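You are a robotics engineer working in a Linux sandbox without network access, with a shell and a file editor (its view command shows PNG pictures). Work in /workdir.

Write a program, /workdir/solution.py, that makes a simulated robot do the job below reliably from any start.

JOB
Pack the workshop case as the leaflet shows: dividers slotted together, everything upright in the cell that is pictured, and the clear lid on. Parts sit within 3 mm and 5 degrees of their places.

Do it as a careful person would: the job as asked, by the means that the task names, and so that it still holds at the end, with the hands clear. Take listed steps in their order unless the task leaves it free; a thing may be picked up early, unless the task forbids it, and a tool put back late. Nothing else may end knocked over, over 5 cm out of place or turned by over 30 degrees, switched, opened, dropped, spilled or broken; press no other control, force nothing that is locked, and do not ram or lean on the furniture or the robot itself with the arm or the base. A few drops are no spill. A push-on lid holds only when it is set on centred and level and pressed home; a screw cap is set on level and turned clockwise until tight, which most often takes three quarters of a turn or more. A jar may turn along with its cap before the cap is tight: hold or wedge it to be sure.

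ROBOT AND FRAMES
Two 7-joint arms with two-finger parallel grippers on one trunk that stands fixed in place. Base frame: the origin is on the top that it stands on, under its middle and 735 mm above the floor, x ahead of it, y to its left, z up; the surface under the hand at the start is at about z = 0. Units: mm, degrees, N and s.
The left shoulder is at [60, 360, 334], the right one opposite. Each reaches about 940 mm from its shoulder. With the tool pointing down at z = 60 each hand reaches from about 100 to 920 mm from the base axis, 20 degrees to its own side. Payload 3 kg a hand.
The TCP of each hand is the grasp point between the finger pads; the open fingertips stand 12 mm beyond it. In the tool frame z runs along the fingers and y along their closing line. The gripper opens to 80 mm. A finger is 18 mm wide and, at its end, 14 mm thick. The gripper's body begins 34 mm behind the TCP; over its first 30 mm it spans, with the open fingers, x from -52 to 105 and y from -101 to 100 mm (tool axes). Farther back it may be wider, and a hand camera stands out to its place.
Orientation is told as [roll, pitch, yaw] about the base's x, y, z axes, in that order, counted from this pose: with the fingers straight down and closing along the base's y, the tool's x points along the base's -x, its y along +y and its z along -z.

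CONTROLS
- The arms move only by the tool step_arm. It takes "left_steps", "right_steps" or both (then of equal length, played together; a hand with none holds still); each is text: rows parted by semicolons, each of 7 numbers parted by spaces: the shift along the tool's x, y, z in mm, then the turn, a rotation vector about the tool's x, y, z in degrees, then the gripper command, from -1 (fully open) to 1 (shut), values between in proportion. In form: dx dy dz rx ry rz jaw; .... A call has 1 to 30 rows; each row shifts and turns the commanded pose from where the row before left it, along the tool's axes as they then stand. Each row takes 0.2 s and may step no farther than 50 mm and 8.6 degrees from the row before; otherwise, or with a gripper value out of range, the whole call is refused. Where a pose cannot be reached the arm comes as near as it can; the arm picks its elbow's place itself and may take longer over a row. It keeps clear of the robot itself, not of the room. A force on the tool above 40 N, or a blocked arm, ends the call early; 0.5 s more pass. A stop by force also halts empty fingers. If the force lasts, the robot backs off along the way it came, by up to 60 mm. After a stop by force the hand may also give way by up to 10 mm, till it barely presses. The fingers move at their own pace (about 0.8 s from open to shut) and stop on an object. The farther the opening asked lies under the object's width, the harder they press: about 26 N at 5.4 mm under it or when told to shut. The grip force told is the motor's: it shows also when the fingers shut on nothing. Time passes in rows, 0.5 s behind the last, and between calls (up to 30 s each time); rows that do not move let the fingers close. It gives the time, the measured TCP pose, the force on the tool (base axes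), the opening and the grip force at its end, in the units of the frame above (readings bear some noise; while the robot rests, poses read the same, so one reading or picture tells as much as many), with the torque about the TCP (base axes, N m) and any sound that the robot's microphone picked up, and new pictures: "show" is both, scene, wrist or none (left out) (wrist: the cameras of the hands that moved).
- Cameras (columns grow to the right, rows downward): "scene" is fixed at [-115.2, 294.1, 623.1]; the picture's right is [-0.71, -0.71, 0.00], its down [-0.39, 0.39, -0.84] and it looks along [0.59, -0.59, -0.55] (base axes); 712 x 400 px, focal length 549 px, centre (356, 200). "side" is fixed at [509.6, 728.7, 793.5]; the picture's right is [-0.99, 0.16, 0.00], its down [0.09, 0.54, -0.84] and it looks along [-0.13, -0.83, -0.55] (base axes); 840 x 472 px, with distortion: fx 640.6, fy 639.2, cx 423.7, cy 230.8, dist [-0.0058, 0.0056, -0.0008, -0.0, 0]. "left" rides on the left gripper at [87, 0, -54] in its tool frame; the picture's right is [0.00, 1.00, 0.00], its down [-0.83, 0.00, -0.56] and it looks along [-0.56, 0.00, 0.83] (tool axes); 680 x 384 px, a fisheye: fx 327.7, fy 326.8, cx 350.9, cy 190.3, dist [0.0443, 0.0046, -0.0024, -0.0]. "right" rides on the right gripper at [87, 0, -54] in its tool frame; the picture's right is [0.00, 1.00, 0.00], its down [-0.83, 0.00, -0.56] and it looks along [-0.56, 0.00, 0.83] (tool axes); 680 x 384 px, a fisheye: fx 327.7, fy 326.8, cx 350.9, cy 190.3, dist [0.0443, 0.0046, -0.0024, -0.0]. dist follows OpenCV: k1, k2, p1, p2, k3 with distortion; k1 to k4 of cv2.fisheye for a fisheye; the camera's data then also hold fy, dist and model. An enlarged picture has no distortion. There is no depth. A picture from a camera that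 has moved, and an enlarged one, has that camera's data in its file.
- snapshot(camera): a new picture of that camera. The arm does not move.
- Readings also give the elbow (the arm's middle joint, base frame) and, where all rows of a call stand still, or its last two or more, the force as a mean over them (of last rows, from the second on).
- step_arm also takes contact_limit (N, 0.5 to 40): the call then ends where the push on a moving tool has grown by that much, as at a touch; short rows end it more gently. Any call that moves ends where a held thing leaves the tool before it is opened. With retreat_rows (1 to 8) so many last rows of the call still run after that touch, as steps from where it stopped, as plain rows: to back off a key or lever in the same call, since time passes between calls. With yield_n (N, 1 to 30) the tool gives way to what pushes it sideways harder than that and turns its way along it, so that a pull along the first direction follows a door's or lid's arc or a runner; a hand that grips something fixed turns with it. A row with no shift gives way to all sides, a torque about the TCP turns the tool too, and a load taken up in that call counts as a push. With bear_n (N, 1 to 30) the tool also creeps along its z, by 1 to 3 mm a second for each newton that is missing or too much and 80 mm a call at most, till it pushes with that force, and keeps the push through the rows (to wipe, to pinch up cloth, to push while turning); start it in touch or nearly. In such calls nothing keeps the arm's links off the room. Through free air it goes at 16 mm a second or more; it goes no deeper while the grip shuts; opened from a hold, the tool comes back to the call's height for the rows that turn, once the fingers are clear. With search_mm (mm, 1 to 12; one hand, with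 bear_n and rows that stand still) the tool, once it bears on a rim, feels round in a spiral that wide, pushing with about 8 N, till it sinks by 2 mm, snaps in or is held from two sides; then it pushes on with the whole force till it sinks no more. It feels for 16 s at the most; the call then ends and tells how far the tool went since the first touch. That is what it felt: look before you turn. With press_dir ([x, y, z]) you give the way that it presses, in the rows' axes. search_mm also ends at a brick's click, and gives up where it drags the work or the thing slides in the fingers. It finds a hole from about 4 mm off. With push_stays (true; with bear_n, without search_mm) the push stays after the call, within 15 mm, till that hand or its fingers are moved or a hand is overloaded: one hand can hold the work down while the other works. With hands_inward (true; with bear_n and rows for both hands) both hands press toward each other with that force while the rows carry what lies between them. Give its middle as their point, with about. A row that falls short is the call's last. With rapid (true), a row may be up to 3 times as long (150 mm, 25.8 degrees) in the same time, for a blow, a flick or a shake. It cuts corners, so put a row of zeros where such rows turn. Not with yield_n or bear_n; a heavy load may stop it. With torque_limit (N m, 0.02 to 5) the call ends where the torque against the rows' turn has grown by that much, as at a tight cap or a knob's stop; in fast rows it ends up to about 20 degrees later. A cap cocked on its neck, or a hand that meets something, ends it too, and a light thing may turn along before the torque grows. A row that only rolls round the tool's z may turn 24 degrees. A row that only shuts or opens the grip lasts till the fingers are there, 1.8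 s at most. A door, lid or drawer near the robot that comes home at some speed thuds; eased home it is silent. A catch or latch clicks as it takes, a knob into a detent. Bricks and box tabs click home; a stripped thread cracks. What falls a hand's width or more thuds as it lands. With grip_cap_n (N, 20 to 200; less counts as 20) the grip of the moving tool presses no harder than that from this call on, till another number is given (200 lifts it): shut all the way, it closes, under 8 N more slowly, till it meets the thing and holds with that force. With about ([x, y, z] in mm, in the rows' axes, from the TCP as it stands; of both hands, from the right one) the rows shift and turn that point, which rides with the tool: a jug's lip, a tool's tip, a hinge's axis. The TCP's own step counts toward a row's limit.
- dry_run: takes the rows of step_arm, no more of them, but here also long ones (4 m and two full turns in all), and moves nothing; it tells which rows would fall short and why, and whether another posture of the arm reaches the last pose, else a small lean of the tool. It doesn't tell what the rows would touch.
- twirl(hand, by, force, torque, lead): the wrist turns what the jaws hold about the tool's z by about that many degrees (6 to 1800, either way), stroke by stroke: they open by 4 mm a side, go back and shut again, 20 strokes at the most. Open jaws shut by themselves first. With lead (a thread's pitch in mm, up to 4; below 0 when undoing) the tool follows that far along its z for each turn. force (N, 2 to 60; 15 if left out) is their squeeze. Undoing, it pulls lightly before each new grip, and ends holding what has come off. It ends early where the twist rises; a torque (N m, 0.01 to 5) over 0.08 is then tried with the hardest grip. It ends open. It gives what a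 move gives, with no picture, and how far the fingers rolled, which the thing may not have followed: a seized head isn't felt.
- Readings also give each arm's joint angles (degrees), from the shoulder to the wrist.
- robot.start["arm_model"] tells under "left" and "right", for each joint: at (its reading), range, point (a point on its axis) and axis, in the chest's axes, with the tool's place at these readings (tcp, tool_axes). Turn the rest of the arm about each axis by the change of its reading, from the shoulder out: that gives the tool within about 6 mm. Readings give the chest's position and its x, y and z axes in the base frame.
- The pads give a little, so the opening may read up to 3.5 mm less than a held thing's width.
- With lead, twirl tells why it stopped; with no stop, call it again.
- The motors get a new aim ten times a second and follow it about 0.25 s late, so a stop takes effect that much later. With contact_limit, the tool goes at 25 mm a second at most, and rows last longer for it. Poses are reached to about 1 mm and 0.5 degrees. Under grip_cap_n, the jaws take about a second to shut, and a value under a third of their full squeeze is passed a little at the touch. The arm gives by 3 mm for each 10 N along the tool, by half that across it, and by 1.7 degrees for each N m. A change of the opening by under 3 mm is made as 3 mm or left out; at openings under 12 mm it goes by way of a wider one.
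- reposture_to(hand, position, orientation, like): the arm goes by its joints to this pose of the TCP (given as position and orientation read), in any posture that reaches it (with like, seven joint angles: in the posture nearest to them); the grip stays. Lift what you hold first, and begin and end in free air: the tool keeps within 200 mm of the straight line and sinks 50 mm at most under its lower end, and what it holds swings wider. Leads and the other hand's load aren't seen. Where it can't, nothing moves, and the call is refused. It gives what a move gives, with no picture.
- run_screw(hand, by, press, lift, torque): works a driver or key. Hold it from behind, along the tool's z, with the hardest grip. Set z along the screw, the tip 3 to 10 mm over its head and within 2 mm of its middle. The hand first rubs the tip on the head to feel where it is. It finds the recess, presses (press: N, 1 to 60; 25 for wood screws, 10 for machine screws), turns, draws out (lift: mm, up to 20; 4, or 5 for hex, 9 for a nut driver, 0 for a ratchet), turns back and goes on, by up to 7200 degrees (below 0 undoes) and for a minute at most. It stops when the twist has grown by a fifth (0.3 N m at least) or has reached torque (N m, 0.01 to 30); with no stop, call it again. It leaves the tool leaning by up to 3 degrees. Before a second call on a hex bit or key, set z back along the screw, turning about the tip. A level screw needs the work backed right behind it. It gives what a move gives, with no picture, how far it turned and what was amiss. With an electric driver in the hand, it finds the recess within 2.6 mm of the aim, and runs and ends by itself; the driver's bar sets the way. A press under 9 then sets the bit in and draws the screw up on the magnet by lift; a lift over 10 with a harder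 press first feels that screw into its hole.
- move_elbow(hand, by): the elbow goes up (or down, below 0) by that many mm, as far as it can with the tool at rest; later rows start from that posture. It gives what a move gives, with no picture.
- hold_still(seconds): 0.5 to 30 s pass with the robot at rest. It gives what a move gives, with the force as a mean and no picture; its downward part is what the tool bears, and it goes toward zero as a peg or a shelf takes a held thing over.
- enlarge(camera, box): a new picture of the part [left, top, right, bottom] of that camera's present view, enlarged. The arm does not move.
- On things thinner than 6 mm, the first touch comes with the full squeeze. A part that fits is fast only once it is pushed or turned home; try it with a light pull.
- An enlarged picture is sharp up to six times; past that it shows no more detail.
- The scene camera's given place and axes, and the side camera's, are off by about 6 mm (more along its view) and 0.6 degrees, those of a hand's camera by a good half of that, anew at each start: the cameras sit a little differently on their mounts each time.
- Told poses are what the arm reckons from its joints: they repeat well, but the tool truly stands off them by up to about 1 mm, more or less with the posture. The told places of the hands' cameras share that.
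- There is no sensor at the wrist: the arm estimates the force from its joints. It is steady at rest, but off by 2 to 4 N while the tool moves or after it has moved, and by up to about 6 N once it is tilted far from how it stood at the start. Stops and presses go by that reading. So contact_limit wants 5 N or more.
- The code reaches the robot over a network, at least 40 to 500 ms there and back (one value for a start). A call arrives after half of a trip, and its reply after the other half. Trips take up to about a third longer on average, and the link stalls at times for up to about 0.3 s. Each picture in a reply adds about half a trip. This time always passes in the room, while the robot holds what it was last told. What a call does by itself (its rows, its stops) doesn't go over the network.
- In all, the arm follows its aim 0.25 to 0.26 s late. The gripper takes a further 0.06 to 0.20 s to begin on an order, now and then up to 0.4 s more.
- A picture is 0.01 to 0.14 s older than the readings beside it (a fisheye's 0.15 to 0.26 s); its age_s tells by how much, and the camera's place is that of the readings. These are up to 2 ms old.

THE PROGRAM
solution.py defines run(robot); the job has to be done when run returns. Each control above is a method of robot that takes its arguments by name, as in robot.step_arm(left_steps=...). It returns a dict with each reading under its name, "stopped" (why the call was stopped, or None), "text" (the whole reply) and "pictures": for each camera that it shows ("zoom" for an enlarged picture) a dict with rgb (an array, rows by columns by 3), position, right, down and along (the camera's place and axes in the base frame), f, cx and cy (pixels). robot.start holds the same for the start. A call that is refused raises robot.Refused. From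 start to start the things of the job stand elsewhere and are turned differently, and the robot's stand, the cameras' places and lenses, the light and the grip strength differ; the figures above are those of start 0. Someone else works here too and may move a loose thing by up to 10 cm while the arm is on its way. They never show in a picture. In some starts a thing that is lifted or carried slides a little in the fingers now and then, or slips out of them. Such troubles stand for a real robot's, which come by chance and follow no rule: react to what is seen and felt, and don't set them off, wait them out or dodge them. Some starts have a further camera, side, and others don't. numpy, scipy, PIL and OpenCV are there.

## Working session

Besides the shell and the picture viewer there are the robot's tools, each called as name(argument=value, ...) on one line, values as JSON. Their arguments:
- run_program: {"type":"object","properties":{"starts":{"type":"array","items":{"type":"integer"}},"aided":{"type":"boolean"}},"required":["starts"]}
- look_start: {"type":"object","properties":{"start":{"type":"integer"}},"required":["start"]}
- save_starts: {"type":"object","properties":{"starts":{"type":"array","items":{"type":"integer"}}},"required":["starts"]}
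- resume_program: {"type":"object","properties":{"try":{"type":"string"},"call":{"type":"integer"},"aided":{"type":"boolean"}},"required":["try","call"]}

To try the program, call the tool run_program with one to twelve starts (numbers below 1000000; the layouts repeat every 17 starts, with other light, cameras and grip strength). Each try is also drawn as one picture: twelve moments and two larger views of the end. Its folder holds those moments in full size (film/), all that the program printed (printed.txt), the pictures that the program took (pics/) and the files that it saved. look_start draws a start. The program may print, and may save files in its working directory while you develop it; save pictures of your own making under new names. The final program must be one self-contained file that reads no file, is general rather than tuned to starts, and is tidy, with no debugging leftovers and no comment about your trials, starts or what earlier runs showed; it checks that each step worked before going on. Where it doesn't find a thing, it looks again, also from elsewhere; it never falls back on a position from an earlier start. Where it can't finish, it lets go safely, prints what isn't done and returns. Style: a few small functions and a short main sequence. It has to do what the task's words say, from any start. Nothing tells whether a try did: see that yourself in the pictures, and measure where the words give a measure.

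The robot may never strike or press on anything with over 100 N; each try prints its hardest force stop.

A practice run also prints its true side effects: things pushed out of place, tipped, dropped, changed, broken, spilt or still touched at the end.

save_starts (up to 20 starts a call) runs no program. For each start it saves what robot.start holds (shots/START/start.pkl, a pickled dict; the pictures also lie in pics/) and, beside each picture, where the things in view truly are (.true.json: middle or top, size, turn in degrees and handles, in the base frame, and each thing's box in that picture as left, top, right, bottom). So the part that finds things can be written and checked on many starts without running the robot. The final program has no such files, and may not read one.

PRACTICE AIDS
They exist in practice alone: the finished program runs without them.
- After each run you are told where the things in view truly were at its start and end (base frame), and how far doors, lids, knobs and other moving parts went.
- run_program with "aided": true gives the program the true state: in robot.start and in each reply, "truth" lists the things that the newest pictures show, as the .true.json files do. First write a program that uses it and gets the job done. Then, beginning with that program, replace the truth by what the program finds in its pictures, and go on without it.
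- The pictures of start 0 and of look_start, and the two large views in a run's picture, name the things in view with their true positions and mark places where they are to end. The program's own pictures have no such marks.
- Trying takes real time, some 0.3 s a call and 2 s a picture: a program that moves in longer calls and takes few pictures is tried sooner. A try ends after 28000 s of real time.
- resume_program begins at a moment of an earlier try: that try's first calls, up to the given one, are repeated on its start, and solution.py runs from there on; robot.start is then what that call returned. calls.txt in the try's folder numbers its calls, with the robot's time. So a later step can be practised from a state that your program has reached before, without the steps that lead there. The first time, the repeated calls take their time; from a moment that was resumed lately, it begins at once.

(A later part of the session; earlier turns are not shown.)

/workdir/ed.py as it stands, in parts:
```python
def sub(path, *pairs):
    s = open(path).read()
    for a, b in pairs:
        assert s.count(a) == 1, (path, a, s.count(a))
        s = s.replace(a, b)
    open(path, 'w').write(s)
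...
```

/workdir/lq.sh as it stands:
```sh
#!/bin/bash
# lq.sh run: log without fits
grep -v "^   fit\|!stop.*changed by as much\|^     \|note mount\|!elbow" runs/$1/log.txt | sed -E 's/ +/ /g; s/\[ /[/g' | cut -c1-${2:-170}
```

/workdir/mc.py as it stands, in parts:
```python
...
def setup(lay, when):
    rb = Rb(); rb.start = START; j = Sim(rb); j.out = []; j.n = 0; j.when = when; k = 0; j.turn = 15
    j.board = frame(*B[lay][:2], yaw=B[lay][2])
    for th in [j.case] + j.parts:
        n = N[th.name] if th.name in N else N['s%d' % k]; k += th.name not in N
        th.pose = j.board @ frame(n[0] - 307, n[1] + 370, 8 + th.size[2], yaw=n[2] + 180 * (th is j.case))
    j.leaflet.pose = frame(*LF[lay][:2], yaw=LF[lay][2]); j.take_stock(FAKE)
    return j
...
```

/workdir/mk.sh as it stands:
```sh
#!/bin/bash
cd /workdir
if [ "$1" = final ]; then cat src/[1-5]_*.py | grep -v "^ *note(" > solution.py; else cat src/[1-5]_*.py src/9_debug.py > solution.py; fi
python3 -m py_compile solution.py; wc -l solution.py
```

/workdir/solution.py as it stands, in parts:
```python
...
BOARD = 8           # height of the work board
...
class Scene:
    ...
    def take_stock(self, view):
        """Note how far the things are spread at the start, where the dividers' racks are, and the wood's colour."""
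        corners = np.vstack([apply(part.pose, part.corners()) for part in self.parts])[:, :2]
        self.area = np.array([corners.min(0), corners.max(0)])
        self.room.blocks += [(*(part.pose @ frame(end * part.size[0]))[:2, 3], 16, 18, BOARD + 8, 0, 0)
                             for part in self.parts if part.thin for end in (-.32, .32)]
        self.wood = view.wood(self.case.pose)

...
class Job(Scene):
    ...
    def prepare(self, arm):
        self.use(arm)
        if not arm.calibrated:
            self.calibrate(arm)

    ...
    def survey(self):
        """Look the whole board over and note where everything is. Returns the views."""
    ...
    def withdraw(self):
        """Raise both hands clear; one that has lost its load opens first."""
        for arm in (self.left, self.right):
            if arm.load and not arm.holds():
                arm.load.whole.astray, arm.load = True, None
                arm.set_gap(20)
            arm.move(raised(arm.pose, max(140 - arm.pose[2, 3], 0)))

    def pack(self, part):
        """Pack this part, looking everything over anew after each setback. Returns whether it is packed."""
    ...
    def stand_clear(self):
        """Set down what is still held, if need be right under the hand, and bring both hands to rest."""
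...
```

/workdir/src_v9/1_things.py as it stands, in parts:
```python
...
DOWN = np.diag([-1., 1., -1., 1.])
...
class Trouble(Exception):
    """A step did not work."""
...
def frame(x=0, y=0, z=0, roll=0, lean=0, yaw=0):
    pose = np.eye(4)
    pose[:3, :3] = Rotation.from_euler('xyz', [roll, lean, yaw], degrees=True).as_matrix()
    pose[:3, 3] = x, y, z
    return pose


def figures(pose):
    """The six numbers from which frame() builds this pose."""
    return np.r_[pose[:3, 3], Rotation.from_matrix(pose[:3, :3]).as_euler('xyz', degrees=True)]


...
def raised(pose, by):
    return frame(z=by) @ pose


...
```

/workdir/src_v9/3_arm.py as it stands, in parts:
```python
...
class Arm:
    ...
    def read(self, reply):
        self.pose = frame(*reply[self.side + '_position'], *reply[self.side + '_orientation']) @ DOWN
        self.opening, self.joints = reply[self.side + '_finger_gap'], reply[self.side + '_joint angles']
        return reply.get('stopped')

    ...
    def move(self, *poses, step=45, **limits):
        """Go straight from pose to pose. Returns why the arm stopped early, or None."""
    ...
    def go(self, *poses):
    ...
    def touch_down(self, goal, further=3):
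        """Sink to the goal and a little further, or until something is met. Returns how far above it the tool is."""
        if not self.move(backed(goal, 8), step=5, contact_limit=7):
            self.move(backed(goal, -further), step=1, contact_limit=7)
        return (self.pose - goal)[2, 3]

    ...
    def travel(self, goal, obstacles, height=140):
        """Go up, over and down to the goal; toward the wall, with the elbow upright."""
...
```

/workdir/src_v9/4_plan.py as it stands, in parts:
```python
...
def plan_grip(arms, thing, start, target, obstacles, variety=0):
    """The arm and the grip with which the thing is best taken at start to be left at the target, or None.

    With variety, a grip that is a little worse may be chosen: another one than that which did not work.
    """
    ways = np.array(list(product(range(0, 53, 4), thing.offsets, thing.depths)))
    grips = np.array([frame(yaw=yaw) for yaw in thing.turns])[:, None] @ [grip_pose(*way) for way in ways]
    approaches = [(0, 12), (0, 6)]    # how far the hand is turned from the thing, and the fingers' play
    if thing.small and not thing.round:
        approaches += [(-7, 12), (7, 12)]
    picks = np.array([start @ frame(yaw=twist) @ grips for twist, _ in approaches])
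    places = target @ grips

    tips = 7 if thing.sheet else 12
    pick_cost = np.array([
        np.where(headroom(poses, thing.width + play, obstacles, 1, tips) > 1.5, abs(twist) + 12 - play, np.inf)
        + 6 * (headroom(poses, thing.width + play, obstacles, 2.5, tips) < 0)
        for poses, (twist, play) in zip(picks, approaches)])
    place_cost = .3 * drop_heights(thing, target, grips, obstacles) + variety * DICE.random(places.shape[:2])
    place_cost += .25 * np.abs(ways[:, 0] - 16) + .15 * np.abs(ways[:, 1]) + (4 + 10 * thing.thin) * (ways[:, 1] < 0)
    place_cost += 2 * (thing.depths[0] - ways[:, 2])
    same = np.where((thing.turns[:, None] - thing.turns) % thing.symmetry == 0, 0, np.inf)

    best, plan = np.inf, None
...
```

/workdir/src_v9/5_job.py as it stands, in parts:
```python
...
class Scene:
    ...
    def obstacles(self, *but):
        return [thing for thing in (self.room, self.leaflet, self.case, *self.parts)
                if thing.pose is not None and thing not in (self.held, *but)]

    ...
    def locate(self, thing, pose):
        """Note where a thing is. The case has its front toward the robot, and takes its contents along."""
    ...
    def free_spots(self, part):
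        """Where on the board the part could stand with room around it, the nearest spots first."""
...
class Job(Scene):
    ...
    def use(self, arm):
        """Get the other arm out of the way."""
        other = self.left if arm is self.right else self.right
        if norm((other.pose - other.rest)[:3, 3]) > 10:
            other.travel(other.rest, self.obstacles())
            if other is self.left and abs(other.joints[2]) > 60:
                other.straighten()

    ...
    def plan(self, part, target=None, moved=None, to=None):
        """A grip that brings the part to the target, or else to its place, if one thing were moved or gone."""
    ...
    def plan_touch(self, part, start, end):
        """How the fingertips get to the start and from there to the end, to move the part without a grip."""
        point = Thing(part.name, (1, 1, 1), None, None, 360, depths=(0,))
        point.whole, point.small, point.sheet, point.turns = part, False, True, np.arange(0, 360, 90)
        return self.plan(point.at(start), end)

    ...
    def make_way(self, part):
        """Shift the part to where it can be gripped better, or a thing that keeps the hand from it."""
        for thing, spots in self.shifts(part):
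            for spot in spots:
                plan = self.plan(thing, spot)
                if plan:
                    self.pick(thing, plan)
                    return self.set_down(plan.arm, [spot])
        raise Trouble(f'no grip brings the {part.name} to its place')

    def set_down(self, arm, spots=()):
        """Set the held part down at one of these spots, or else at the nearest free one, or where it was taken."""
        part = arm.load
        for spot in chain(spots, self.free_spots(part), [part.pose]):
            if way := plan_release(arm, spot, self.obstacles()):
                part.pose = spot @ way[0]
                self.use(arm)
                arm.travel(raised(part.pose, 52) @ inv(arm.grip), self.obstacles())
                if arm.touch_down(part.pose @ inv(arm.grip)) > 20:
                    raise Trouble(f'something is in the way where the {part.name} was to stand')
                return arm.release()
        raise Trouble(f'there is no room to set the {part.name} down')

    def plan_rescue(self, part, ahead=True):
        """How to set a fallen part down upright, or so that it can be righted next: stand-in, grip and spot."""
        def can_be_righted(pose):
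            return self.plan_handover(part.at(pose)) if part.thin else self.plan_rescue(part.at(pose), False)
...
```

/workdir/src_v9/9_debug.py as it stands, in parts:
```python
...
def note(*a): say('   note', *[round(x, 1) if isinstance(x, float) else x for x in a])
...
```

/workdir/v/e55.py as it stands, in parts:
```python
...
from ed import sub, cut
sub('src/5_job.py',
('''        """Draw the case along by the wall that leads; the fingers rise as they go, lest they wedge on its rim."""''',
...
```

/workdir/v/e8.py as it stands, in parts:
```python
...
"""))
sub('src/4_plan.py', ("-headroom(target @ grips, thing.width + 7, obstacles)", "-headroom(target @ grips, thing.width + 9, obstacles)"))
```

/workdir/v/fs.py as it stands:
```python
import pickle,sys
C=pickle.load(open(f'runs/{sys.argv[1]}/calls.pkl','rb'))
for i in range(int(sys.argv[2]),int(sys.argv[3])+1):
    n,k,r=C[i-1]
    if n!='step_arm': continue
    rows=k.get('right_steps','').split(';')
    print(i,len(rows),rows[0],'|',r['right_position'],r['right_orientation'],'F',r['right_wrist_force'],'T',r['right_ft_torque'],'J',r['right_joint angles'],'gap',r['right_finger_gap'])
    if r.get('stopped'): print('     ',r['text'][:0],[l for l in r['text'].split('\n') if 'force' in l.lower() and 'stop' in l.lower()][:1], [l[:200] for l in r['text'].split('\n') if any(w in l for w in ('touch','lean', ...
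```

```bash
cd /workdir && sed -n 60,90p mc.py; cat > v/wallmap.py <<'E'
import sys
src = open('mc.py').read().split('def finish')[0]
exec(src)
def scene(lay=4):
    j = setup(lay, -1); j.locate(j.case, frame(283, -377, 42, yaw=-89))
    for p in j.parts[:7]: p.pose = j.case.pose @ p.place; j.packed.append(p)
    j.parts[8].pose = frame(218, -566, 53); j.parts[10].pose = frame(182, -493, 30)
    return j
if __name__ == '__main__':
    j = scene(); c = j.parts[7]
    print('area', j.area.round())
    for x in (463, 400):
        for y in range(-636, -672, -6):
            row = ''
            for yaw in range(-45, 45, 3):
                c.pose = frame(x, y, 54, yaw=yaw)
                row += 'G' if j.plan(c) else 's' if j.plan(c, c.pose) else '.'
            print(x, y, row)
E
time python3 v/wallmap.py
```

```text
        try:
            with contextlib.redirect_stdout(f): ok = j.pack(p)
        except RuntimeError: ok = False
        if not ok: j.out.append('FAIL ' + f.getvalue()[-100:]); return False, j.out
    return True, j.out
if __name__ == '__main__':
    if len(sys.argv) == 1:
        for lay in range(6):
            t0 = time.time(); ok, out = finish(setup(lay, -5)); print(lay, ok, '; '.join(out), '%.0fs' % (time.time() - t0))
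        j = setup(1, -5); y = j.parts[5]; y.pose = frame(291, -617, 54, yaw=1); t0 = time.time(); ok, out = finish(j); print('deadlock', ok, '; '.join(out), '%.0fs' % (time.time() - t0))
    else:
        random.seed(int(sys.argv[2])); bad = 0
        for i in range(int(sys.argv[1])):
            lay = random.choice([0] * 6 + [1, 2, 3, 4, 5]); t0 = time.time(); ok, out = finish(setup(lay, random.choice(range(1, 29))))
            if not ok or time.time() - t0 > 25: bad += not ok; print(i, 'L', lay, ok, [o for o in out if o[0] == '<'], out[-3:], '%.0fs' % (time.time() - t0), flush=True)
        print('bad', bad)
area [[ 153. -665.]
 [ 491.  -84.]]
463 -636 GGGGGGGGGGGGGssssGssGGGGGGGGGG
463 -642 GGGGGGGGGGGGsssGsGGGGGGGGGGGGG
463 -648 GGGGGGGGGGGGssGGGGGGGGGGGGGGGG
463 -654 ..GGGGGGGGGG...GGGGGGGGGGGGGGG
463 -660 ...GGGGGGGGG...GGGGGGGGGGGGGG.
463 -666 ....GGGGGGG....GGGGGGGGGGGGG..
400 -636 GGGGGGGGGGGGGGGGGGGGGGGGGGGGGG
400 -642 GGGGGGGGGGGGGGGGGGGGGGGGGGGGGG
400 -648 GGGGGGGGGGGGGGGGGGGGGGGGGGGGGG
400 -654 .GGGGGGGGGGGGGGGGGGGGGGGGGGGGG
400 -660 ..GGGGGGGGGGGGGGGGGGGGGGGGGGG.
400 -666 ...GGGGGGGGGGGGGGGGGGGGGGGGG..
real	7m29.519s
user	6m50.670s
sys	0m20.888s
```

```bash
cd /workdir && cat v/t613.py && python3 - <<'E'
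from ed import sub
sub('src/4_plan.py',
 ('''        approaches += [(-7, 12), (7, 12)]
''','''        approaches += [(-7, 12), (7, 12)] + [(-16, 18), (16, 18)] * (variety > 0)
'''),
 ('''abs(twist) + 12 - play, np.inf)''', '''twist ** 2 / 7 + 12 - play, np.inf)'''))
E
cat > v/wallmap2.py <<'E'
exec(open('v/wallmap.py').read().split("if __name__")[0])
j = scene(); c = j.parts[7]; j.setbacks = 2
for x, y in ((463, -654), (463, -660), (463, -666), (475, -660)):
    row = []
    for yaw in (-45, -42, -12, -9, -6, -3, 0, 42):
        c.pose = frame(x, y, 54, yaw=yaw)
        p = j.plan(c); k = 'G'
        if not p: p = j.plan(c, c.pose); k = 's'
        row.append('%d:%s' % (yaw, '%s%+d' % (k, p.twist) if p else '.'))
    print(x, y, *row)
E
time python3 v/wallmap2.py; awk 'length>120' src/4_plan.py
```

```text
# harness: go on from the moment of try 055_start613 at which the left hand has shut on the lid
def setup(robot, packed):
    start = dict(robot.start)
    start['pictures'] = {side: robot.snapshot(camera=side)['pictures'][side] for side in ('left', 'right')}
    robot.start = start
    job = Job(robot)
    at = [(343, -197, 1), (397, -146, 1), (396, -96, 1), (262, -148, 1), (437, -541, -89), (273, -625, -89), (187, -544, -89), (438, -623, -89),
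          (355, -624, -89), (272, -543, -89), (354, -542, -89), (171, -96, -89), (188, -626, -89), (410, -365, -89)]
    for p, (x, y, yaw) in zip(job.parts, at): p.pose = frame(x, y, BOARD + p.size[2], yaw=yaw)
    job.case.pose = frame(273.6, -363.7, 42, yaw=-89); job.leaflet.pose = frame(550, -365, 0, yaw=1)
    class V:
        def wood(s, pose): return None
    job.take_stock(V())
    job.packed = job.parts[:packed]
    for p in job.packed: p.pose = job.case.pose @ p.place; p.astray = True
    if job.left.pose[1, 3] < 0:
        job.left.set_gap(26); job.left.go(raised(job.left.pose, 60))
    job.withdraw()
    job.prepare(job.right)
    job.leaflet.pose = None
    views = job.survey(); job.wood = views[1].wood(job.case.pose)
    return job
def _run(robot):
    job = setup(robot, 13)
    job.pack(job.lid)
    job.stand_clear()
    print('packed', len(job.packed))
463 -654 -45:G-16 -42:G+16 -12:G-7 -9:G-16 -6:G-16 -3:G-16 0:G+7 42:G-7
463 -660 -45:G+16 -42:G+16 -12:G-7 -9:G-16 -6:G-16 -3:G+16 0:G+7 42:G-16
463 -666 -45:G-16 -42:G+16 -12:. -9:G-16 -6:G-16 -3:G+16 0:G+7 42:G-16
475 -660 -45:G-16 -42:G+16 -12:. -9:G-16 -6:. -3:. 0:G+16 42:G-16
real	0m54.531s
user	0m50.727s
sys	0m2.632s
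```

```bash
cd /workdir && tail -15 src/9_debug.py && cat > v/t752.py <<'E'
# harness: go on from the moment of try 070_start752 at which the blue cube stands by the wall
def _run(robot):
    start = dict(robot.start)
    start['pictures'] = {side: robot.snapshot(camera=side)['pictures'][side] for side in ('left', 'right')}
    robot.start = start
    job = Job(robot)
    at = [(353, -207, 2), (407, -156, 2), (406, -106, 2), (272, -160, 2), (453, -550, -88), (291, -636, -88), (203, -557, -88), (456, -632, -88),
          (373, -634, -88), (288, -554, -88), (370, -552, -88), (181, -109, -88), (206, -639, -88), (423, -370, -88)]
    for p, (x, y, yaw) in zip(job.parts, at): p.pose = frame(x, y, BOARD + p.size[2], yaw=yaw)
    job.case.pose = frame(283, -377, 42, yaw=-89); job.leaflet.pose = frame(527, -362, 0, yaw=-2)
    class V:
        def wood(s, pose): return None
    job.take_stock(V())
    job.packed = job.parts[:7]
    for p in job.packed: p.pose = job.case.pose @ p.place; p.astray = True
    job.withdraw()
    job.prepare(job.right)
    job.leaflet.pose = None
    views = job.survey(); job.wood = views[1].wood(job.case.pose)
    for p in job.parts[7:10]: job.pack(p)
    job.stand_clear()
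    print('packed', len(job.packed))
E
./mk.sh && sed -i 's/        approaches += \[(-7, 12), (7, 12)\] + .*/        approaches = [(-16, 18), (16, 18)]/' solution.py && cat v/t752.py >> solution.py && grep -n "approaches = " solution.py
```

```text
for n_ in ('calibrate', 'pick', 'put_in', 'set_down', 'make_way', 'advance', 'draw_case', 'track_down', 'rescue', 'hand_over', 'nudge', 'rub'): wrap(n_)
wrap('survey', 1)
HUNTS = []; _hf = Scene.hunt_for
def hunt_for(s, part, views):
    HUNTS.append(dict(index=s.parts.index(part), calls=[v.call for v in views], boxes=s.lookalikes(part), greys=s.greys(part), wood=s.wood, area=s.area, truth=TRUTH.get('t'),
                      poses=[p.pose for p in s.parts], case=s.case.pose, leaflet=s.leaflet.pose, blocks=s.room.blocks, packed=[s.parts.index(p) for p in s.packed]))
    try: ok = _hf(s, part, views); HUNTS[-1]['pose'] = part.pose; return ok
    finally: pickle.dump(HUNTS, open('hunts.pkl', 'wb'))
Scene.hunt_for = hunt_for
_run = run
def run(robot):
    t0 = time.time()
    try: _run(Proxy(robot))
    except Exception: say(traceback.format_exc()); print('EXC', traceback.format_exc()[-200:])
    finally: pickle.dump(LOG, open('log.pkl', 'wb')); pickle.dump(CALLS, open('calls.pkl', 'wb')); say('END t', NOW[0], 'calls', N[0], 'real %.0f' % (time.time() - t0))
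1568 solution.py
754:    approaches = [(0, 12), (0, 6)]    # how far the hand is turned from the thing, and the fingers' play
756:        approaches = [(-16, 18), (16, 18)]
```

resume_program(try="070_start752", call=378, aided=true)

```text
start 752: the program ran to its end; ended at 1926 s after 322 calls; force stops 0; side effects: none; picture: runs/072_start752/film.png
truly, at the start (base frame, mm): workshop case middle [263.0, -375.0, 25.0], turned -88.0 degrees; long divider middle [353.0, -207.0, 22.0], turned 2.0 degrees; short divider middle [407.0, -156.0, 22.0], turned 2.0 degrees; short divider middle [406.0, -106.0, 22.0], turned 2.0 degrees; short divider middle [272.0, -160.0, 22.0], turned 2.0 degrees; pink note cube middle [453.0, -550.0, 31.0], turned -88.0 degrees; yellow note cube middle [291.0, -636.0, 31.0], turned -88.0 degrees; green note cube middle [203.0, -557.0, 31.0], turned -88.0 degrees; blue note cube middle [456.0, -632.0, 31.0], turned -88.0 degrees; pin tub middle [373.0, -634.0, 31.0], turned -88.0 degrees; timer middle [288.0, -554.0, 28.0], turned -88.0 degrees; magnet tub middle [181.0, -109.0, 31.0], turned -88.0 degrees; red sticker roll middle [370.0, -552.0, 19.0], turned -88.0 degrees; green sticker roll middle [206.0, -639.0, 19.0], turned -88.0 degrees; clear lid middle [423.0, -370.0, 37.0], turned -88.0 degrees; blue ink cartridge middle [487.0, 15.0, 60.0], turned -90.0 degrees
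truly, at the end (base frame, mm): workshop case middle [283.0, -377.0, 25.0], turned -89.0 degrees; long divider middle [283.0, -377.0, 28.0], turned -89.0 degrees; short divider middle [282.0, -321.0, 28.0], turned 1.0 degrees; short divider middle [284.0, -376.0, 28.0], turned 1.0 degrees; short divider middle [285.0, -432.0, 28.0], turned 1.0 degrees; pink note cube middle [310.0, -291.0, 37.0], turned -88.0 degrees; yellow note cube middle [311.0, -348.0, 37.0], turned -179.0 degrees; green note cube middle [312.0, -403.0, 37.0], turned -88.0 degrees; blue note cube middle [463.0, -652.0, 31.0], turned -93.0 degrees; pin tub middle [218.0, -566.0, 31.0], turned -117.0 degrees; timer middle [288.0, -554.0, 28.0], turned -88.0 degrees; magnet tub middle [181.0, -109.0, 31.0], turned -88.0 degrees; red sticker roll middle [182.0, -493.0, 19.0], turned -86.0 degrees; green sticker roll middle [206.0, -639.0, 19.0], turned -88.0 degrees; clear lid middle [423.0, -370.0, 37.0], turned -88.0 degrees; red barrel middle [487.0, 265.0, 55.0], turned -90.0 degrees
no grip brings the blue cube to its place
no grip brings the blue cube to its place
no grip brings the blue cube to its place
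no grip brings the blue cube to its place
no grip brings the blue cube to its place
no grip brings the blue cube to its place
no grip brings the blue cube to its place
no grip brings the blue cube to its place
no grip brings the blue cube to its place
no grip brings the blue cube to its place
no grip brings the blue cube to its place
no grip brings the blue cube to its place
no grip brings the blue cube to its place
no grip brings the blue cube to its place
no grip brings the blue cube to its place
no grip brings the blue cube to its place
no grip brings the blue cube to its place
no grip brings the blue cube to its place
no grip brings the blue cube to its place
no grip brings the blue cube to its place
no grip brings the blue cube to its place
no grip brings the blue cube to its place
no grip brings the blue cube to its place
no grip brings the blue cube to its place
no grip brings the blue cube to its place
no grip brings the blue cube to its place
no grip brings the blue cube to its place
no grip brings the blue cube to its place
no grip brings the blue cube to its place
no grip brings the blue cube to its place
packed 7
```

```bash
cd /workdir && cp v/final_070.py solution.py; r=$(ls runs | tail -1); echo $r; ./lq.sh $r 150 | head -40
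```

```text
072_start752
calibrate [call 4 t 805] right None gap 79.8
 note balance right [0.96 0.99 1.06]
survey [call 13 t 822]
make_way [call 22 t 837] blue cube
 TROUBLE call 22 no grip brings the blue cube to its place
survey [call 24 t 863]
make_way [call 33 t 877] blue cube
 TROUBLE call 33 no grip brings the blue cube to its place
survey [call 35 t 904]
make_way [call 44 t 917] blue cube
 TROUBLE call 44 no grip brings the blue cube to its place
survey [call 46 t 942]
make_way [call 55 t 955] blue cube
 TROUBLE call 55 no grip brings the blue cube to its place
survey [call 57 t 981]
make_way [call 66 t 995] blue cube
 TROUBLE call 66 no grip brings the blue cube to its place
survey [call 68 t 1020]
make_way [call 77 t 1033] blue cube
 TROUBLE call 77 no grip brings the blue cube to its place
survey [call 79 t 1060]
make_way [call 88 t 1073] blue cube
 TROUBLE call 88 no grip brings the blue cube to its place
survey [call 90 t 1099]
make_way [call 99 t 1113] blue cube
 TROUBLE call 99 no grip brings the blue cube to its place
survey [call 101 t 1137]
make_way [call 110 t 1150] blue cube
 TROUBLE call 110 no grip brings the blue cube to its place
survey [call 112 t 1175]
make_way [call 121 t 1188] blue cube
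 TROUBLE call 121 no grip brings the blue cube to its place
make_way [call 121 t 1188] blue cube
 TROUBLE call 121 no grip brings the blue cube to its place
survey [call 123 t 1220]
make_way [call 132 t 1234] blue cube
 TROUBLE call 132 no grip brings the blue cube to its place
survey [call 134 t 1260]
make_way [call 143 t 1273] blue cube
 TROUBLE call 143 no grip brings the blue cube to its place
```

```bash
cd /workdir && cmp solution.py runs/070_start752/solution.py && echo "validated file in place"; sed -n 1,32p runs/072_start752/log.txt | cut -c1-170; grep -h "leaflet" runs/072_start752/log.txt | head -3 | cut -c1-170; grep -n "approaches" runs/072_start752/solution.py | cut -c1-140
```

```text
validated file in place
calibrate [call 4 t 805] right None gap 79.8
   fit 7 case [ 281.85 -376.07   43.34    0.2    -0.18  -88.63] d [-0.95 -1.13  1.34  0.2  -0.18  0.37] sup 0.36 score 0.00 TRUE [283.0, -377.0] top 42.0 yaw -89.0 tilt 0
   fit 7 case [ 285.86 -375.98   43.37    0.05   -0.18  -88.63] d [-0.02 -0.14  1.37  0.05 -0.18 -0.28] sup 0.80 score 0.73 TRUE [283.0, -377.0] top 42.0 yaw -89.0 tilt 0
   fit 10 case [ 284.61 -378.31   42.62   -0.09   -0.36  -88.57] d [ 1.33  1.59  0.62 -0.09 -0.36  0.43] sup 0.73 score 0.00 TRUE [283.0, -377.0] top 42.0 yaw -89.0 tilt 
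   fit 10 case [ 284.61 -378.31   42.62   -0.09   -0.35  -88.57] d [ 0.3  -0.39  0.62 -0.09 -0.35 -0.23] sup 0.73 score 0.66 TRUE [283.0, -377.0] top 42.0 yaw -89.0 tilt 
   fit 13 case [ 285.13 -374.22   42.5     0.09   -0.1   -88.59] d [-2.74  2.17  0.5   0.09 -0.1   0.41] sup 0.70 score 0.00 TRUE [283.0, -377.0] top 42.0 yaw -89.0 tilt 
   fit 13 case [ 285.13 -374.22   42.5     0.09   -0.1   -88.59] d [ 0.22  0.12  0.5   0.09 -0.1  -0.24] sup 0.69 score 0.69 TRUE [283.0, -377.0] top 42.0 yaw -89.0 tilt 
   note mount [-0.56 -2.14  0.62  0.09  0.2  -0.06] 1.7
   note balance right [0.96 0.99 1.06]
survey [call 13 t 822]
     leaflet [ 527. -365.   -2.]; case [ 283.7 -376.7  -88.6]; blue cub [ 464.2 -650.7   87.1]; pin tub [ 218.7 -565.5   -0. ]; timer [ 288.8 -554.3  -88.1]; red roll [ 1
make_way [call 22 t 837] blue cube
   TROUBLE call 22 no grip brings the blue cube to its place
survey [call 24 t 863]
     leaflet [ 527. -365.   -2.]; case [ 283.7 -376.3  -88.6]; blue cub [ 464.3 -650.7   87.2]; pin tub [ 218.8 -565.3    0. ]; timer [ 289.  -554.   -87.9]; red roll [ 1
make_way [call 33 t 877] blue cube
   TROUBLE call 33 no grip brings the blue cube to its place
survey [call 35 t 904]
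     leaflet [ 527. -365.   -2.]; case [ 284.  -376.1  -88.6]; blue cub [ 464.2 -650.5   87.1]; pin tub [ 218.7 -565.2    0. ]; timer [ 288.9 -554.   -88.1]; red roll [ 1
make_way [call 44 t 917] blue cube
   TROUBLE call 44 no grip brings the blue cube to its place
survey [call 46 t 942]
     leaflet [ 527. -365.   -2.]; case [ 283.6 -376.6  -88.6]; blue cub [ 464.2 -650.6   87. ]; pin tub [ 218.8 -565.3    0. ]; timer [ 288.9 -554.1  -88. ]; red roll [ 1
make_way [call 55 t 955] blue cube
   TROUBLE call 55 no grip brings the blue cube to its place
survey [call 57 t 981]
     leaflet [ 527. -365.   -2.]; case [ 283.8 -376.3  -88.5]; blue cub [ 464.2 -650.2   87.2]; pin tub [ 218.6 -565.1   -0. ]; timer [ 288.8 -553.8  -88.1]; red roll [ 1
make_way [call 66 t 995] blue cube
   TROUBLE call 66 no grip brings the blue cube to its place
survey [call 68 t 1020]
     leaflet [ 527. -365.   -2.]; case [ 283.9 -376.1  -88.5]; blue cub [ 464.  -650.4   87.1]; pin tub [ 218.7 -565.3    0. ]; timer [ 288.8 -554.   -88.1]; red roll [ 1
make_way [call 77 t 1033] blue cube
     leaflet [ 527. -365.   -2.]; case [ 283.7 -376.7  -88.6]; blue cub [ 464.2 -650.7   87.1]; pin tub [ 218.7 -565.5   -0. ]; timer [ 288.8 -554.3  -88.1]; red roll [ 1
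     leaflet [ 527. -365.   -2.]; case [ 283.7 -376.3  -88.6]; blue cub [ 464.3 -650.7   87.2]; pin tub [ 218.8 -565.3    0. ]; timer [ 289.  -554.   -87.9]; red roll [ 1
     leaflet [ 527. -365.   -2.]; case [ 284.  -376.1  -88.6]; blue cub [ 464.2 -650.5   87.1]; pin tub [ 218.7 -565.2    0. ]; timer [ 288.9 -554.   -88.1]; red roll [ 1
754:    approaches = [(0, 12), (0, 6)]    # how far the hand is turned from the thing, and the fingers' play
756:        approaches = [(-16, 18), (16, 18)]
757:    picks = np.array([start @ frame(yaw=twist) @ grips for twist, _ in approaches])
764:        for poses, (twist, play) in zip(picks, approaches)])
777:            plan = Plan(arm, grips[i, way], approaches[k][0], thing.width + approaches[k][1])
```

```bash
cd /workdir && cp src_v9/4_plan.py src/4_plan.py && python3 - <<'E'
from ed import sub
sub('src/5_job.py',
 ('''                    return self.set_down(plan.arm, [spot])
        raise Trouble(f'no grip brings the {part.name} to its place')
''','''                    return self.set_down(plan.arm, [spot])
        if part.small:
            self.drag(part)
        raise Trouble(f'no grip brings the {part.name} to its place')

    def drag(self, part):
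        """Draw a part that stands in a corner to a free spot close by, with the fingertips pressed on its top."""
        start = frame(*part.pose[:3, 3])
        for spot in islice(self.free_spots(part), 12):
            way = frame(*(spot - start)[:3, 3])
            plan = self.plan(part, None, part, way @ part.pose) and self.plan_touch(part, start, way @ start)
            if plan and norm(way[:3, 3]) < 50:
                arm, plan.arm.gap = plan.arm, 14
                self.use(arm)
                arm.travel(raised(start @ plan.grip, 50), self.obstacles())
                if arm.touch_down(start @ plan.grip) < 3:
                    arm.move(raised(way @ arm.pose, -1), step=2)
                return arm.go(raised(arm.pose, 50))
'''))
E
cat > v/wallmap3.py <<'E'
exec(open('v/wallmap.py').read().split("if __name__")[0])
j = scene(); c = j.parts[7]; j.leaflet.pose = frame(527, -365, 0, yaw=-2)
for x, y, yaw in ((464.2, -650.6, 87.1), (463, -666, -6), (475, -660, -6)):
    c.pose = frame(x, y, 54, yaw=yaw); start = frame(*c.pose[:3, 3]); row = []
    for spot in islice(j.free_spots(c), 4):
        way = frame(*(spot - start)[:3, 3])
        t = j.plan_touch(c, start, way @ start)
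        row.append('%s grip %d touch %s' % (way[:2, 3].round(), bool(j.plan(c, None, c, way @ c.pose)), t and figures(start @ t.grip @ DOWN)[3:].round()))
    print(x, y, bool(j.plan(c)), *row, sep='\n   ')
E
time python3 v/wallmap3.py
```

```text
464.2
   -650.6
   False
   [-9. 12.] grip 1 touch None
   [-21.  12.] grip 1 touch None
   [-9. 24.] grip 1 touch None
   [-21.  24.] grip 1 touch None
463
   -666
   False
   [-8. 27.] grip 1 touch None
   [-20.  27.] grip 1 touch None
   [-8. 39.] grip 1 touch None
   [-32.  27.] grip 1 touch None
475
   -660
   False
   [-20.  21.] grip 1 touch None
   [-32.  21.] grip 1 touch None
   [-20.  33.] grip 1 touch None
   [-32.  33.] grip 1 touch None
real	0m14.485s
user	0m13.899s
sys	0m0.633s
```

```bash
cd /workdir && cat > v/wallmap3.py <<'E'
exec(open('v/wallmap.py').read().split("if __name__")[0])
j = scene(); c = j.parts[7]; j.leaflet.pose = frame(527, -365, 0, yaw=-2)
for x, y, yaw in ((464.2, -650.6, 87.1), (463, -666, -6), (475, -660, -6)):
    c.pose = frame(x, y, 54, yaw=yaw); row = []
    for spot in islice(j.free_spots(c), 2):
        s = ''
        for a in (0, 15, 30, 45, 60, 75):
            start = frame(*c.pose[:3, 3], yaw=a); way = frame(*(spot - start)[:3, 3])
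            t = j.plan_touch(c, start, way @ start)
            s += ' %d:%s' % (a, t and figures(start @ t.grip @ DOWN)[4:].round())
        row.append('%s%s' % (way[:2, 3].round(), s))
    print(x, y, *row, sep='\n   ')
E
time python3 v/wallmap3.py
```

```text
464.2
   -650.6
   [-9. 12.] 0:None 15:None 30:[ 52. 120.] 45:None 60:[44. 60.] 75:None
   [-21.  12.] 0:None 15:None 30:[ 52. 120.] 45:None 60:[44. 60.] 75:None
463
   -666
   [-8. 27.] 0:None 15:[ 52. 105.] 30:None 45:None 60:None 75:None
   [-20.  27.] 0:None 15:[ 52. 105.] 30:None 45:None 60:None 75:None
475
   -660
   [-20.  21.] 0:None 15:None 30:None 45:None 60:None 75:None
   [-32.  21.] 0:None 15:None 30:None 45:None 60:None 75:None
real	0m3.102s
user	0m3.175s
sys	0m0.120s
```

```bash
cd /workdir && python3 - <<'E'
from ed import sub
sub('src/5_job.py',
 ('''        start = frame(*part.pose[:3, 3])
        for spot in islice(self.free_spots(part), 12):
            way = frame(*(spot - start)[:3, 3])
            plan = self.plan(part, None, part, way @ part.pose) and self.plan_touch(part, start, way @ start)
            if plan and norm(way[:3, 3]) < 50:
''','''        for spot, yaw in product(islice(self.free_spots(part), 12), range(0, 90, 15)):
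            start, way = frame(*part.pose[:3, 3], yaw=yaw), frame(*(spot - part.pose)[:3, 3])
            plan = norm(way[:3, 3]) < 50 and self.plan_touch(part, start, way @ start)
            if plan and self.plan(part, None, part, way @ part.pose):
'''))
sub('src/9_debug.py', ("'nudge', 'rub')", "'nudge', 'rub', 'drag')"))
sub('v/t752.py', ('for p in job.parts[7:10]: job.pack(p)', 'job.pack(job.parts[7])'))
E
./mk.sh && cat v/t752.py >> solution.py
```

```text
1583 solution.py
```

resume_program(try="070_start752", call=378, aided=true)

```text
start 752: the program ran to its end; ended at 947 s after 67 calls; force stops 0; side effects: none; picture: runs/073_start752/film.png
truly, at the start (base frame, mm): workshop case middle [263.0, -375.0, 25.0], turned -88.0 degrees; long divider middle [353.0, -207.0, 22.0], turned 2.0 degrees; short divider middle [407.0, -156.0, 22.0], turned 2.0 degrees; short divider middle [406.0, -106.0, 22.0], turned 2.0 degrees; short divider middle [272.0, -160.0, 22.0], turned 2.0 degrees; pink note cube middle [453.0, -550.0, 31.0], turned -88.0 degrees; yellow note cube middle [291.0, -636.0, 31.0], turned -88.0 degrees; green note cube middle [203.0, -557.0, 31.0], turned -88.0 degrees; blue note cube middle [456.0, -632.0, 31.0], turned -88.0 degrees; pin tub middle [373.0, -634.0, 31.0], turned -88.0 degrees; timer middle [288.0, -554.0, 28.0], turned -88.0 degrees; magnet tub middle [181.0, -109.0, 31.0], turned -88.0 degrees; red sticker roll middle [370.0, -552.0, 19.0], turned -88.0 degrees; green sticker roll middle [206.0, -639.0, 19.0], turned -88.0 degrees; clear lid middle [423.0, -370.0, 37.0], turned -88.0 degrees; blue ink cartridge middle [487.0, 15.0, 60.0], turned -90.0 degrees
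truly, at the end (base frame, mm): workshop case middle [283.0, -377.0, 25.0], turned -89.0 degrees; long divider middle [283.0, -377.0, 28.0], turned -89.0 degrees; short divider middle [282.0, -321.0, 28.0], turned 1.0 degrees; short divider middle [284.0, -376.0, 28.0], turned 1.0 degrees; short divider middle [285.0, -432.0, 28.0], turned 1.0 degrees; pink note cube middle [310.0, -291.0, 37.0], turned -88.0 degrees; yellow note cube middle [311.0, -348.0, 37.0], turned -179.0 degrees; green note cube middle [312.0, -403.0, 37.0], turned -88.0 degrees; blue note cube middle [313.0, -460.0, 37.0], turned 91.0 degrees; pin tub middle [218.0, -566.0, 31.0], turned -117.0 degrees; timer middle [288.0, -554.0, 28.0], turned -88.0 degrees; magnet tub middle [181.0, -109.0, 31.0], turned -88.0 degrees; red sticker roll middle [182.0, -493.0, 19.0], turned -86.0 degrees; green sticker roll middle [206.0, -639.0, 19.0], turned -88.0 degrees; clear lid middle [423.0, -370.0, 37.0], turned -88.0 degrees; red barrel middle [487.0, 265.0, 55.0], turned -90.0 degrees
packed 8
```

```bash
cd /workdir && cp v/final_070.py solution.py; r=$(ls runs | tail -1); echo $r; ./lq.sh $r 150 | head -24; grep "^     leaflet" runs/$r/log.txt | cut -c1-100 | head -5
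```

```text
073_start752
calibrate [call 4 t 805] right None gap 79.8
 note balance right [0.96 1. 1.05]
survey [call 13 t 822]
make_way [call 22 t 837] blue cube
pick [call 22 t 837] blue cube right yaw -93 lean 0 off [8. -0. -2.] twist 0 gap 62
set_down [call 31 t 882] right blue cube gap 49.8
pick [call 37 t 894] blue cube right yaw 91 lean 36 off [0. 0. 6.] twist 0 gap 62
put_in [call 46 t 914] right blue cube gap 49.6 yaw -88 drop 0.0
 note left [1.11 -0.28 0.18 -0.09 0.1 -0.2 ] 0.0
 note result [0.76 -0.21 -0.25 0.41]
END t 947.2 calls 67 real 141
     leaflet [ 527. -365.   -2.]; case [ 283.7 -376.5  -88.7]; blue cub [ 463.6 -650.5   87.1]; pin 
```

```bash
cd /workdir && python3 - <<'E'
s = open('v/t752.py').read().replace('job.pack(job.parts[7])', '''for k in (7, 9, 12, 8):
        p = job.parts[k]; before = p.pose
        job.drag(p); job.withdraw(); job.survey()
        print(p.name, 'moved by', (p.pose - before)[:3, 3].round(), 'astray', p.astray)
    job.pack(job.parts[7])''')
open('v/t752b.py', 'w').write(s)
E
./mk.sh && cat v/t752b.py >> solution.py
```

```text
1583 solution.py
```

resume_program(try="070_start752", call=378, aided=true)

```text
start 752: the program ran to its end; ended at 1109 s after 126 calls; force stops 0; side effects: none; picture: runs/074_start752/film.png
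truly, at the start (base frame, mm): workshop case middle [263.0, -375.0, 25.0], turned -88.0 degrees; long divider middle [353.0, -207.0, 22.0], turned 2.0 degrees; short divider middle [407.0, -156.0, 22.0], turned 2.0 degrees; short divider middle [406.0, -106.0, 22.0], turned 2.0 degrees; short divider middle [272.0, -160.0, 22.0], turned 2.0 degrees; pink note cube middle [453.0, -550.0, 31.0], turned -88.0 degrees; yellow note cube middle [291.0, -636.0, 31.0], turned -88.0 degrees; green note cube middle [203.0, -557.0, 31.0], turned -88.0 degrees; blue note cube middle [456.0, -632.0, 31.0], turned -88.0 degrees; pin tub middle [373.0, -634.0, 31.0], turned -88.0 degrees; timer middle [288.0, -554.0, 28.0], turned -88.0 degrees; magnet tub middle [181.0, -109.0, 31.0], turned -88.0 degrees; red sticker roll middle [370.0, -552.0, 19.0], turned -88.0 degrees; green sticker roll middle [206.0, -639.0, 19.0], turned -88.0 degrees; clear lid middle [423.0, -370.0, 37.0], turned -88.0 degrees; blue ink cartridge middle [487.0, 15.0, 60.0], turned -90.0 degrees
truly, at the end (base frame, mm): workshop case middle [283.0, -377.0, 25.0], turned -89.0 degrees; long divider middle [283.0, -377.0, 28.0], turned -89.0 degrees; short divider middle [282.0, -321.0, 28.0], turned 1.0 degrees; short divider middle [284.0, -376.0, 28.0], turned 1.0 degrees; short divider middle [285.0, -432.0, 28.0], turned 1.0 degrees; pink note cube middle [310.0, -291.0, 37.0], turned -88.0 degrees; yellow note cube middle [311.0, -348.0, 37.0], turned -179.0 degrees; green note cube middle [312.0, -403.0, 37.0], turned -88.0 degrees; blue note cube middle [314.0, -460.0, 37.0], turned 91.0 degrees; pin tub middle [218.0, -566.0, 31.0], turned -117.0 degrees; timer middle [288.0, -554.0,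 28.0], turned -88.0 degrees; magnet tub middle [181.0, -109.0, 31.0], turned -88.0 degrees; red sticker roll middle [182.0, -493.0, 19.0], turned -86.0 degrees; green sticker roll middle [206.0, -639.0, 19.0], turned -88.0 degrees; clear lid middle [423.0, -370.0, 37.0], turned -88.0 degrees; red barrel middle [487.0, 265.0, 55.0], turned -90.0 degrees
blue cube moved by [0. 0. 0.] astray False
timer moved by [0. 0. 0.] astray False
green roll moved by [-0. -0. -0.] astray False
pin tub moved by [ 0. -0. -0.] astray False
packed 8
```

```bash
cd /workdir && cp v/final_070.py solution.py; r=$(ls runs | tail -1); echo $r; ./lq.sh $r 130 | head -24; python3 v/fs.py $r 23 30 | cut -c1-150
```

```text
074_start752
calibrate [call 4 t 805] right None gap 79.8
 note balance right [0.95 1. 1.06]
survey [call 13 t 822]
drag [call 22 t 837] blue cube
survey [call 29 t 870]
drag [call 38 t 885] timer
survey [call 45 t 913]
drag [call 54 t 926] green roll
survey [call 56 t 955]
drag [call 65 t 967] pin tub
survey [call 72 t 993]
make_way [call 81 t 1007] blue cube
pick [call 81 t 1007] blue cube right yaw -93 lean 0 off [8. -0. -2.] twist 0 gap 62
set_down [call 90 t 1046] right blue cube gap 49.8
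pick [call 96 t 1057] blue cube right yaw 91 lean 36 off [0. 0. 6.] twist 0 gap 62
put_in [call 105 t 1076] right blue cube gap 49.6 yaw -89 drop 0.0
 note left [-0.21 0.29 -0.15 0.03 0.05 -0.16] 0.0
 note result [-0.04 0.43 -0.1 0.38]
END t 1109.3 calls 126 real 305
23 21 0.000 0.000 0.000 0.000 0.000 0.000 0.650 | [463.0, -651.9, 119.3] [-0.1, 52.1, 119.8] F [1.2, 0.3, 0.5] T [0.45, 0.0, 0.17] J [-22.3, 12.4, -10
24 9 -3.774 -0.102 2.895 0.006 -0.011 -0.014 0.650 | [463.7, -651.3, 76.2] [-0.1, 52.1, 119.8] F [1.2, -0.4, -0.4] T [0.21, -0.17, 0.28] J [-25.0, 19.
25 11 -0.776 -0.004 0.589 0.005 -0.009 -0.011 0.650 | [463.8, -650.9, 68.8] [0.0, 52.0, 120.4] F [1.5, 0.6, 0.5] T [0.04, -0.18, 0.18] J [-25.2, 20.7,
       ["stopped in row 11 (right hand): the force on the tool changed by as much as was asked; the commanded pose now lies on the row's line, as far 
26 7 -1.338 -0.083 -1.478 0.000 0.000 0.000 0.650 | [457.3, -638.0, 68.6] [0.0, 52.0, 120.3] F [2.3, -0.3, 2.5] T [0.19, -0.45, 0.18] J [-24.3, 19.5, 
27 2 19.700 0.000 -15.392 0.000 0.000 0.000 0.650 | [457.2, -637.8, 118.0] [0.0, 51.9, 120.4] F [1.9, -1.3, -1.7] T [0.19, -0.12, -0.2] J [-24.0, 11.0
28 1  | [457.2, -637.8, 118.0] [0.0, 52.0, 120.4] F [1.7, -1.5, -1.7] T [0.2, -0.14, -0.17] J [-24.0, 11.0, -7.8, 145.2, -137.3, 31.4, -19.0] gap 14.3
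29 1 17.313 -0.000 -13.575 0.000 0.000 0.000 0.650 | [457.3, -638.3, 139.7] [0.0, 51.9, 120.4] F [1.6, -1.1, 0.4] T [0.29, 0.05, -0.19] J [-24.0, 7.4,
30 21 0.236 -0.000 -0.185 0.000 0.000 0.000 0.650 | [405.7, -574.6, 309.7] [0.1, 28.1, -0.2] F [0.4, 1.0, -1.2] T [-0.26, 0.29, -0.13] J [-19.1, -7.3,
```

```bash
cd /workdir && python3 - <<'E'
from ed import sub
sub('src/5_job.py',
 ('''                    arm.move(raised(way @ arm.pose, -1), step=2)
''','''                    arm.move(raised(arm.pose, -5), raised(way @ arm.pose, -5), step=2)
'''))
E
sed -i 's/for k in (7, 9, 12, 8)/for k in (7, 9, 8)/' v/t752b.py; ./mk.sh && cat v/t752b.py >> solution.py
```

```text
1583 solution.py
```

resume_program(try="070_start752", call=378, aided=true)

```text
start 752: the program ran to its end; ended at 1190 s after 161 calls; force stops 1, the hardest at 40 N; side effects: none; picture: runs/075_start752/film.png
truly, at the start (base frame, mm): workshop case middle [263.0, -375.0, 25.0], turned -88.0 degrees; long divider middle [353.0, -207.0, 22.0], turned 2.0 degrees; short divider middle [407.0, -156.0, 22.0], turned 2.0 degrees; short divider middle [406.0, -106.0, 22.0], turned 2.0 degrees; short divider middle [272.0, -160.0, 22.0], turned 2.0 degrees; pink note cube middle [453.0, -550.0, 31.0], turned -88.0 degrees; yellow note cube middle [291.0, -636.0, 31.0], turned -88.0 degrees; green note cube middle [203.0, -557.0, 31.0], turned -88.0 degrees; blue note cube middle [456.0, -632.0, 31.0], turned -88.0 degrees; pin tub middle [373.0, -634.0, 31.0], turned -88.0 degrees; timer middle [288.0, -554.0, 28.0], turned -88.0 degrees; magnet tub middle [181.0, -109.0, 31.0], turned -88.0 degrees; red sticker roll middle [370.0, -552.0, 19.0], turned -88.0 degrees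; green sticker roll middle [206.0, -639.0, 19.0], turned -88.0 degrees; clear lid middle [423.0, -370.0, 37.0], turned -88.0 degrees; blue ink cartridge middle [487.0, 15.0, 60.0], turned -90.0 degrees
truly, at the end (base frame, mm): workshop case middle [283.0, -377.0, 25.0], turned -89.0 degrees; long divider middle [283.0, -377.0, 28.0], turned -89.0 degrees; short divider middle [282.0, -321.0, 28.0], turned 1.0 degrees; short divider middle [284.0, -376.0, 28.0], turned 1.0 degrees; short divider middle [285.0, -432.0, 28.0], turned 1.0 degrees; pink note cube middle [310.0, -291.0, 37.0], turned -88.0 degrees; yellow note cube middle [311.0, -349.0, 37.0], turned -179.0 degrees; green note cube middle [312.0, -404.0, 37.0], turned -88.0 degrees; blue note cube middle [313.0, -459.0, 37.0], turned 92.0 degrees; pin tub middle [218.0, -566.0, 31.0], turned -117.0 degrees; timer middle [289.0, -555.0, 28.0], turned -88.0 degrees; magnet tub middle [181.0, -109.0, 31.0], turned -88.0 degrees; red sticker roll middle [182.0, -493.0, 19.0], turned -86.0 degrees; green sticker roll middle [206.0, -639.0, 19.0], turned -88.0 degrees; clear lid middle [423.0, -370.0, 37.0], turned -88.0 degrees; red barrel middle [487.0, 265.0, 55.0], turned -90.0 degrees
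blue cube moved by [-0.  0.  0.] astray False
timer moved by [ 0. -0.  0.] astray False
pin tub moved by [ 0. -0. -0.] astray False
the blue cube has left the hand
packed 8
```

```bash
cd /workdir && cp v/final_070.py solution.py; r=$(ls runs | tail -1); echo $r; ./lq.sh $r 110 | head -16; python3 v/fs.py $r 26 26 | cut -c1-130; python3 v/fs.py $r 42 42 | cut -c1-130
```

```text
075_start752
calibrate [call 4 t 805] right None gap 79.8
 note balance right [0.96 1. 1.06]
survey [call 13 t 822]
drag [call 22 t 836] blue cube
survey [call 30 t 870]
drag [call 39 t 885] timer
 !stop call 42 stopped in row 11 (right hand): the force on the tool passed its limit at 40 N (the readings ar
survey [call 47 t 913]
drag [call 56 t 925] pin tub
survey [call 64 t 957]
make_way [call 73 t 971] blue cube
pick [call 73 t 971] blue cube right yaw -93 lean 0 off [8. -0. -2.] twist 0 gap 62
set_down [call 82 t 1009] right blue cube gap 49.8
pick [call 88 t 1020] blue cube right yaw 91 lean 36 off [0. 0. 6.] twist 0 gap 62
 !stop call 97 stopped in row 2 (right hand): the held thing left the tool; the commanded pose is now the meas
 TROUBLE call 97 the blue cube has left the hand
26 11 -1.320 0.000 1.017 0.000 0.000 0.000 0.650 | [457.5, -639.1, 68.5] [-0.1, 52.8, 120.0] F [2.2, -0.4, 16.4] T [0.28, -0.41, 0
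42 11 -0.273 0.031 0.941 -0.016 0.009 -0.009 0.650 | [289.8, -553.9, 62.5] [0.0, 15.9, 0.0] F [-1.0, -0.1, 0.8] T [0.04, -0.06, -0
       ['stopped in row 11 (right hand): the force on the tool passed its limit at 40 N (the readings are from after the stop); th
```

```bash
cd /workdir && cp src_v9/*.py src/ && ./mk.sh final && for r in runs/069_* runs/070_*; do cmp -s solution.py $r/solution.py && echo same; done | sort | uniq -c; grep -c "note(\|truth\|open(\|pickle\|def drag" solution.py; for p in "left the hand" "not where it was looked for" "askew" "no grip" "packed and its lid is on"; do echo "$p: $(grep -l "$p" runs/069_*/printed.txt runs/070_*/printed.txt | wc -l) tries"; done
```

```text
1478 solution.py
     24 same
0
left the hand: 10 tries
not where it was looked for: 4 tries
askew: 3 tries
no grip: 1 tries
packed and its lid is on: 24 tries
```

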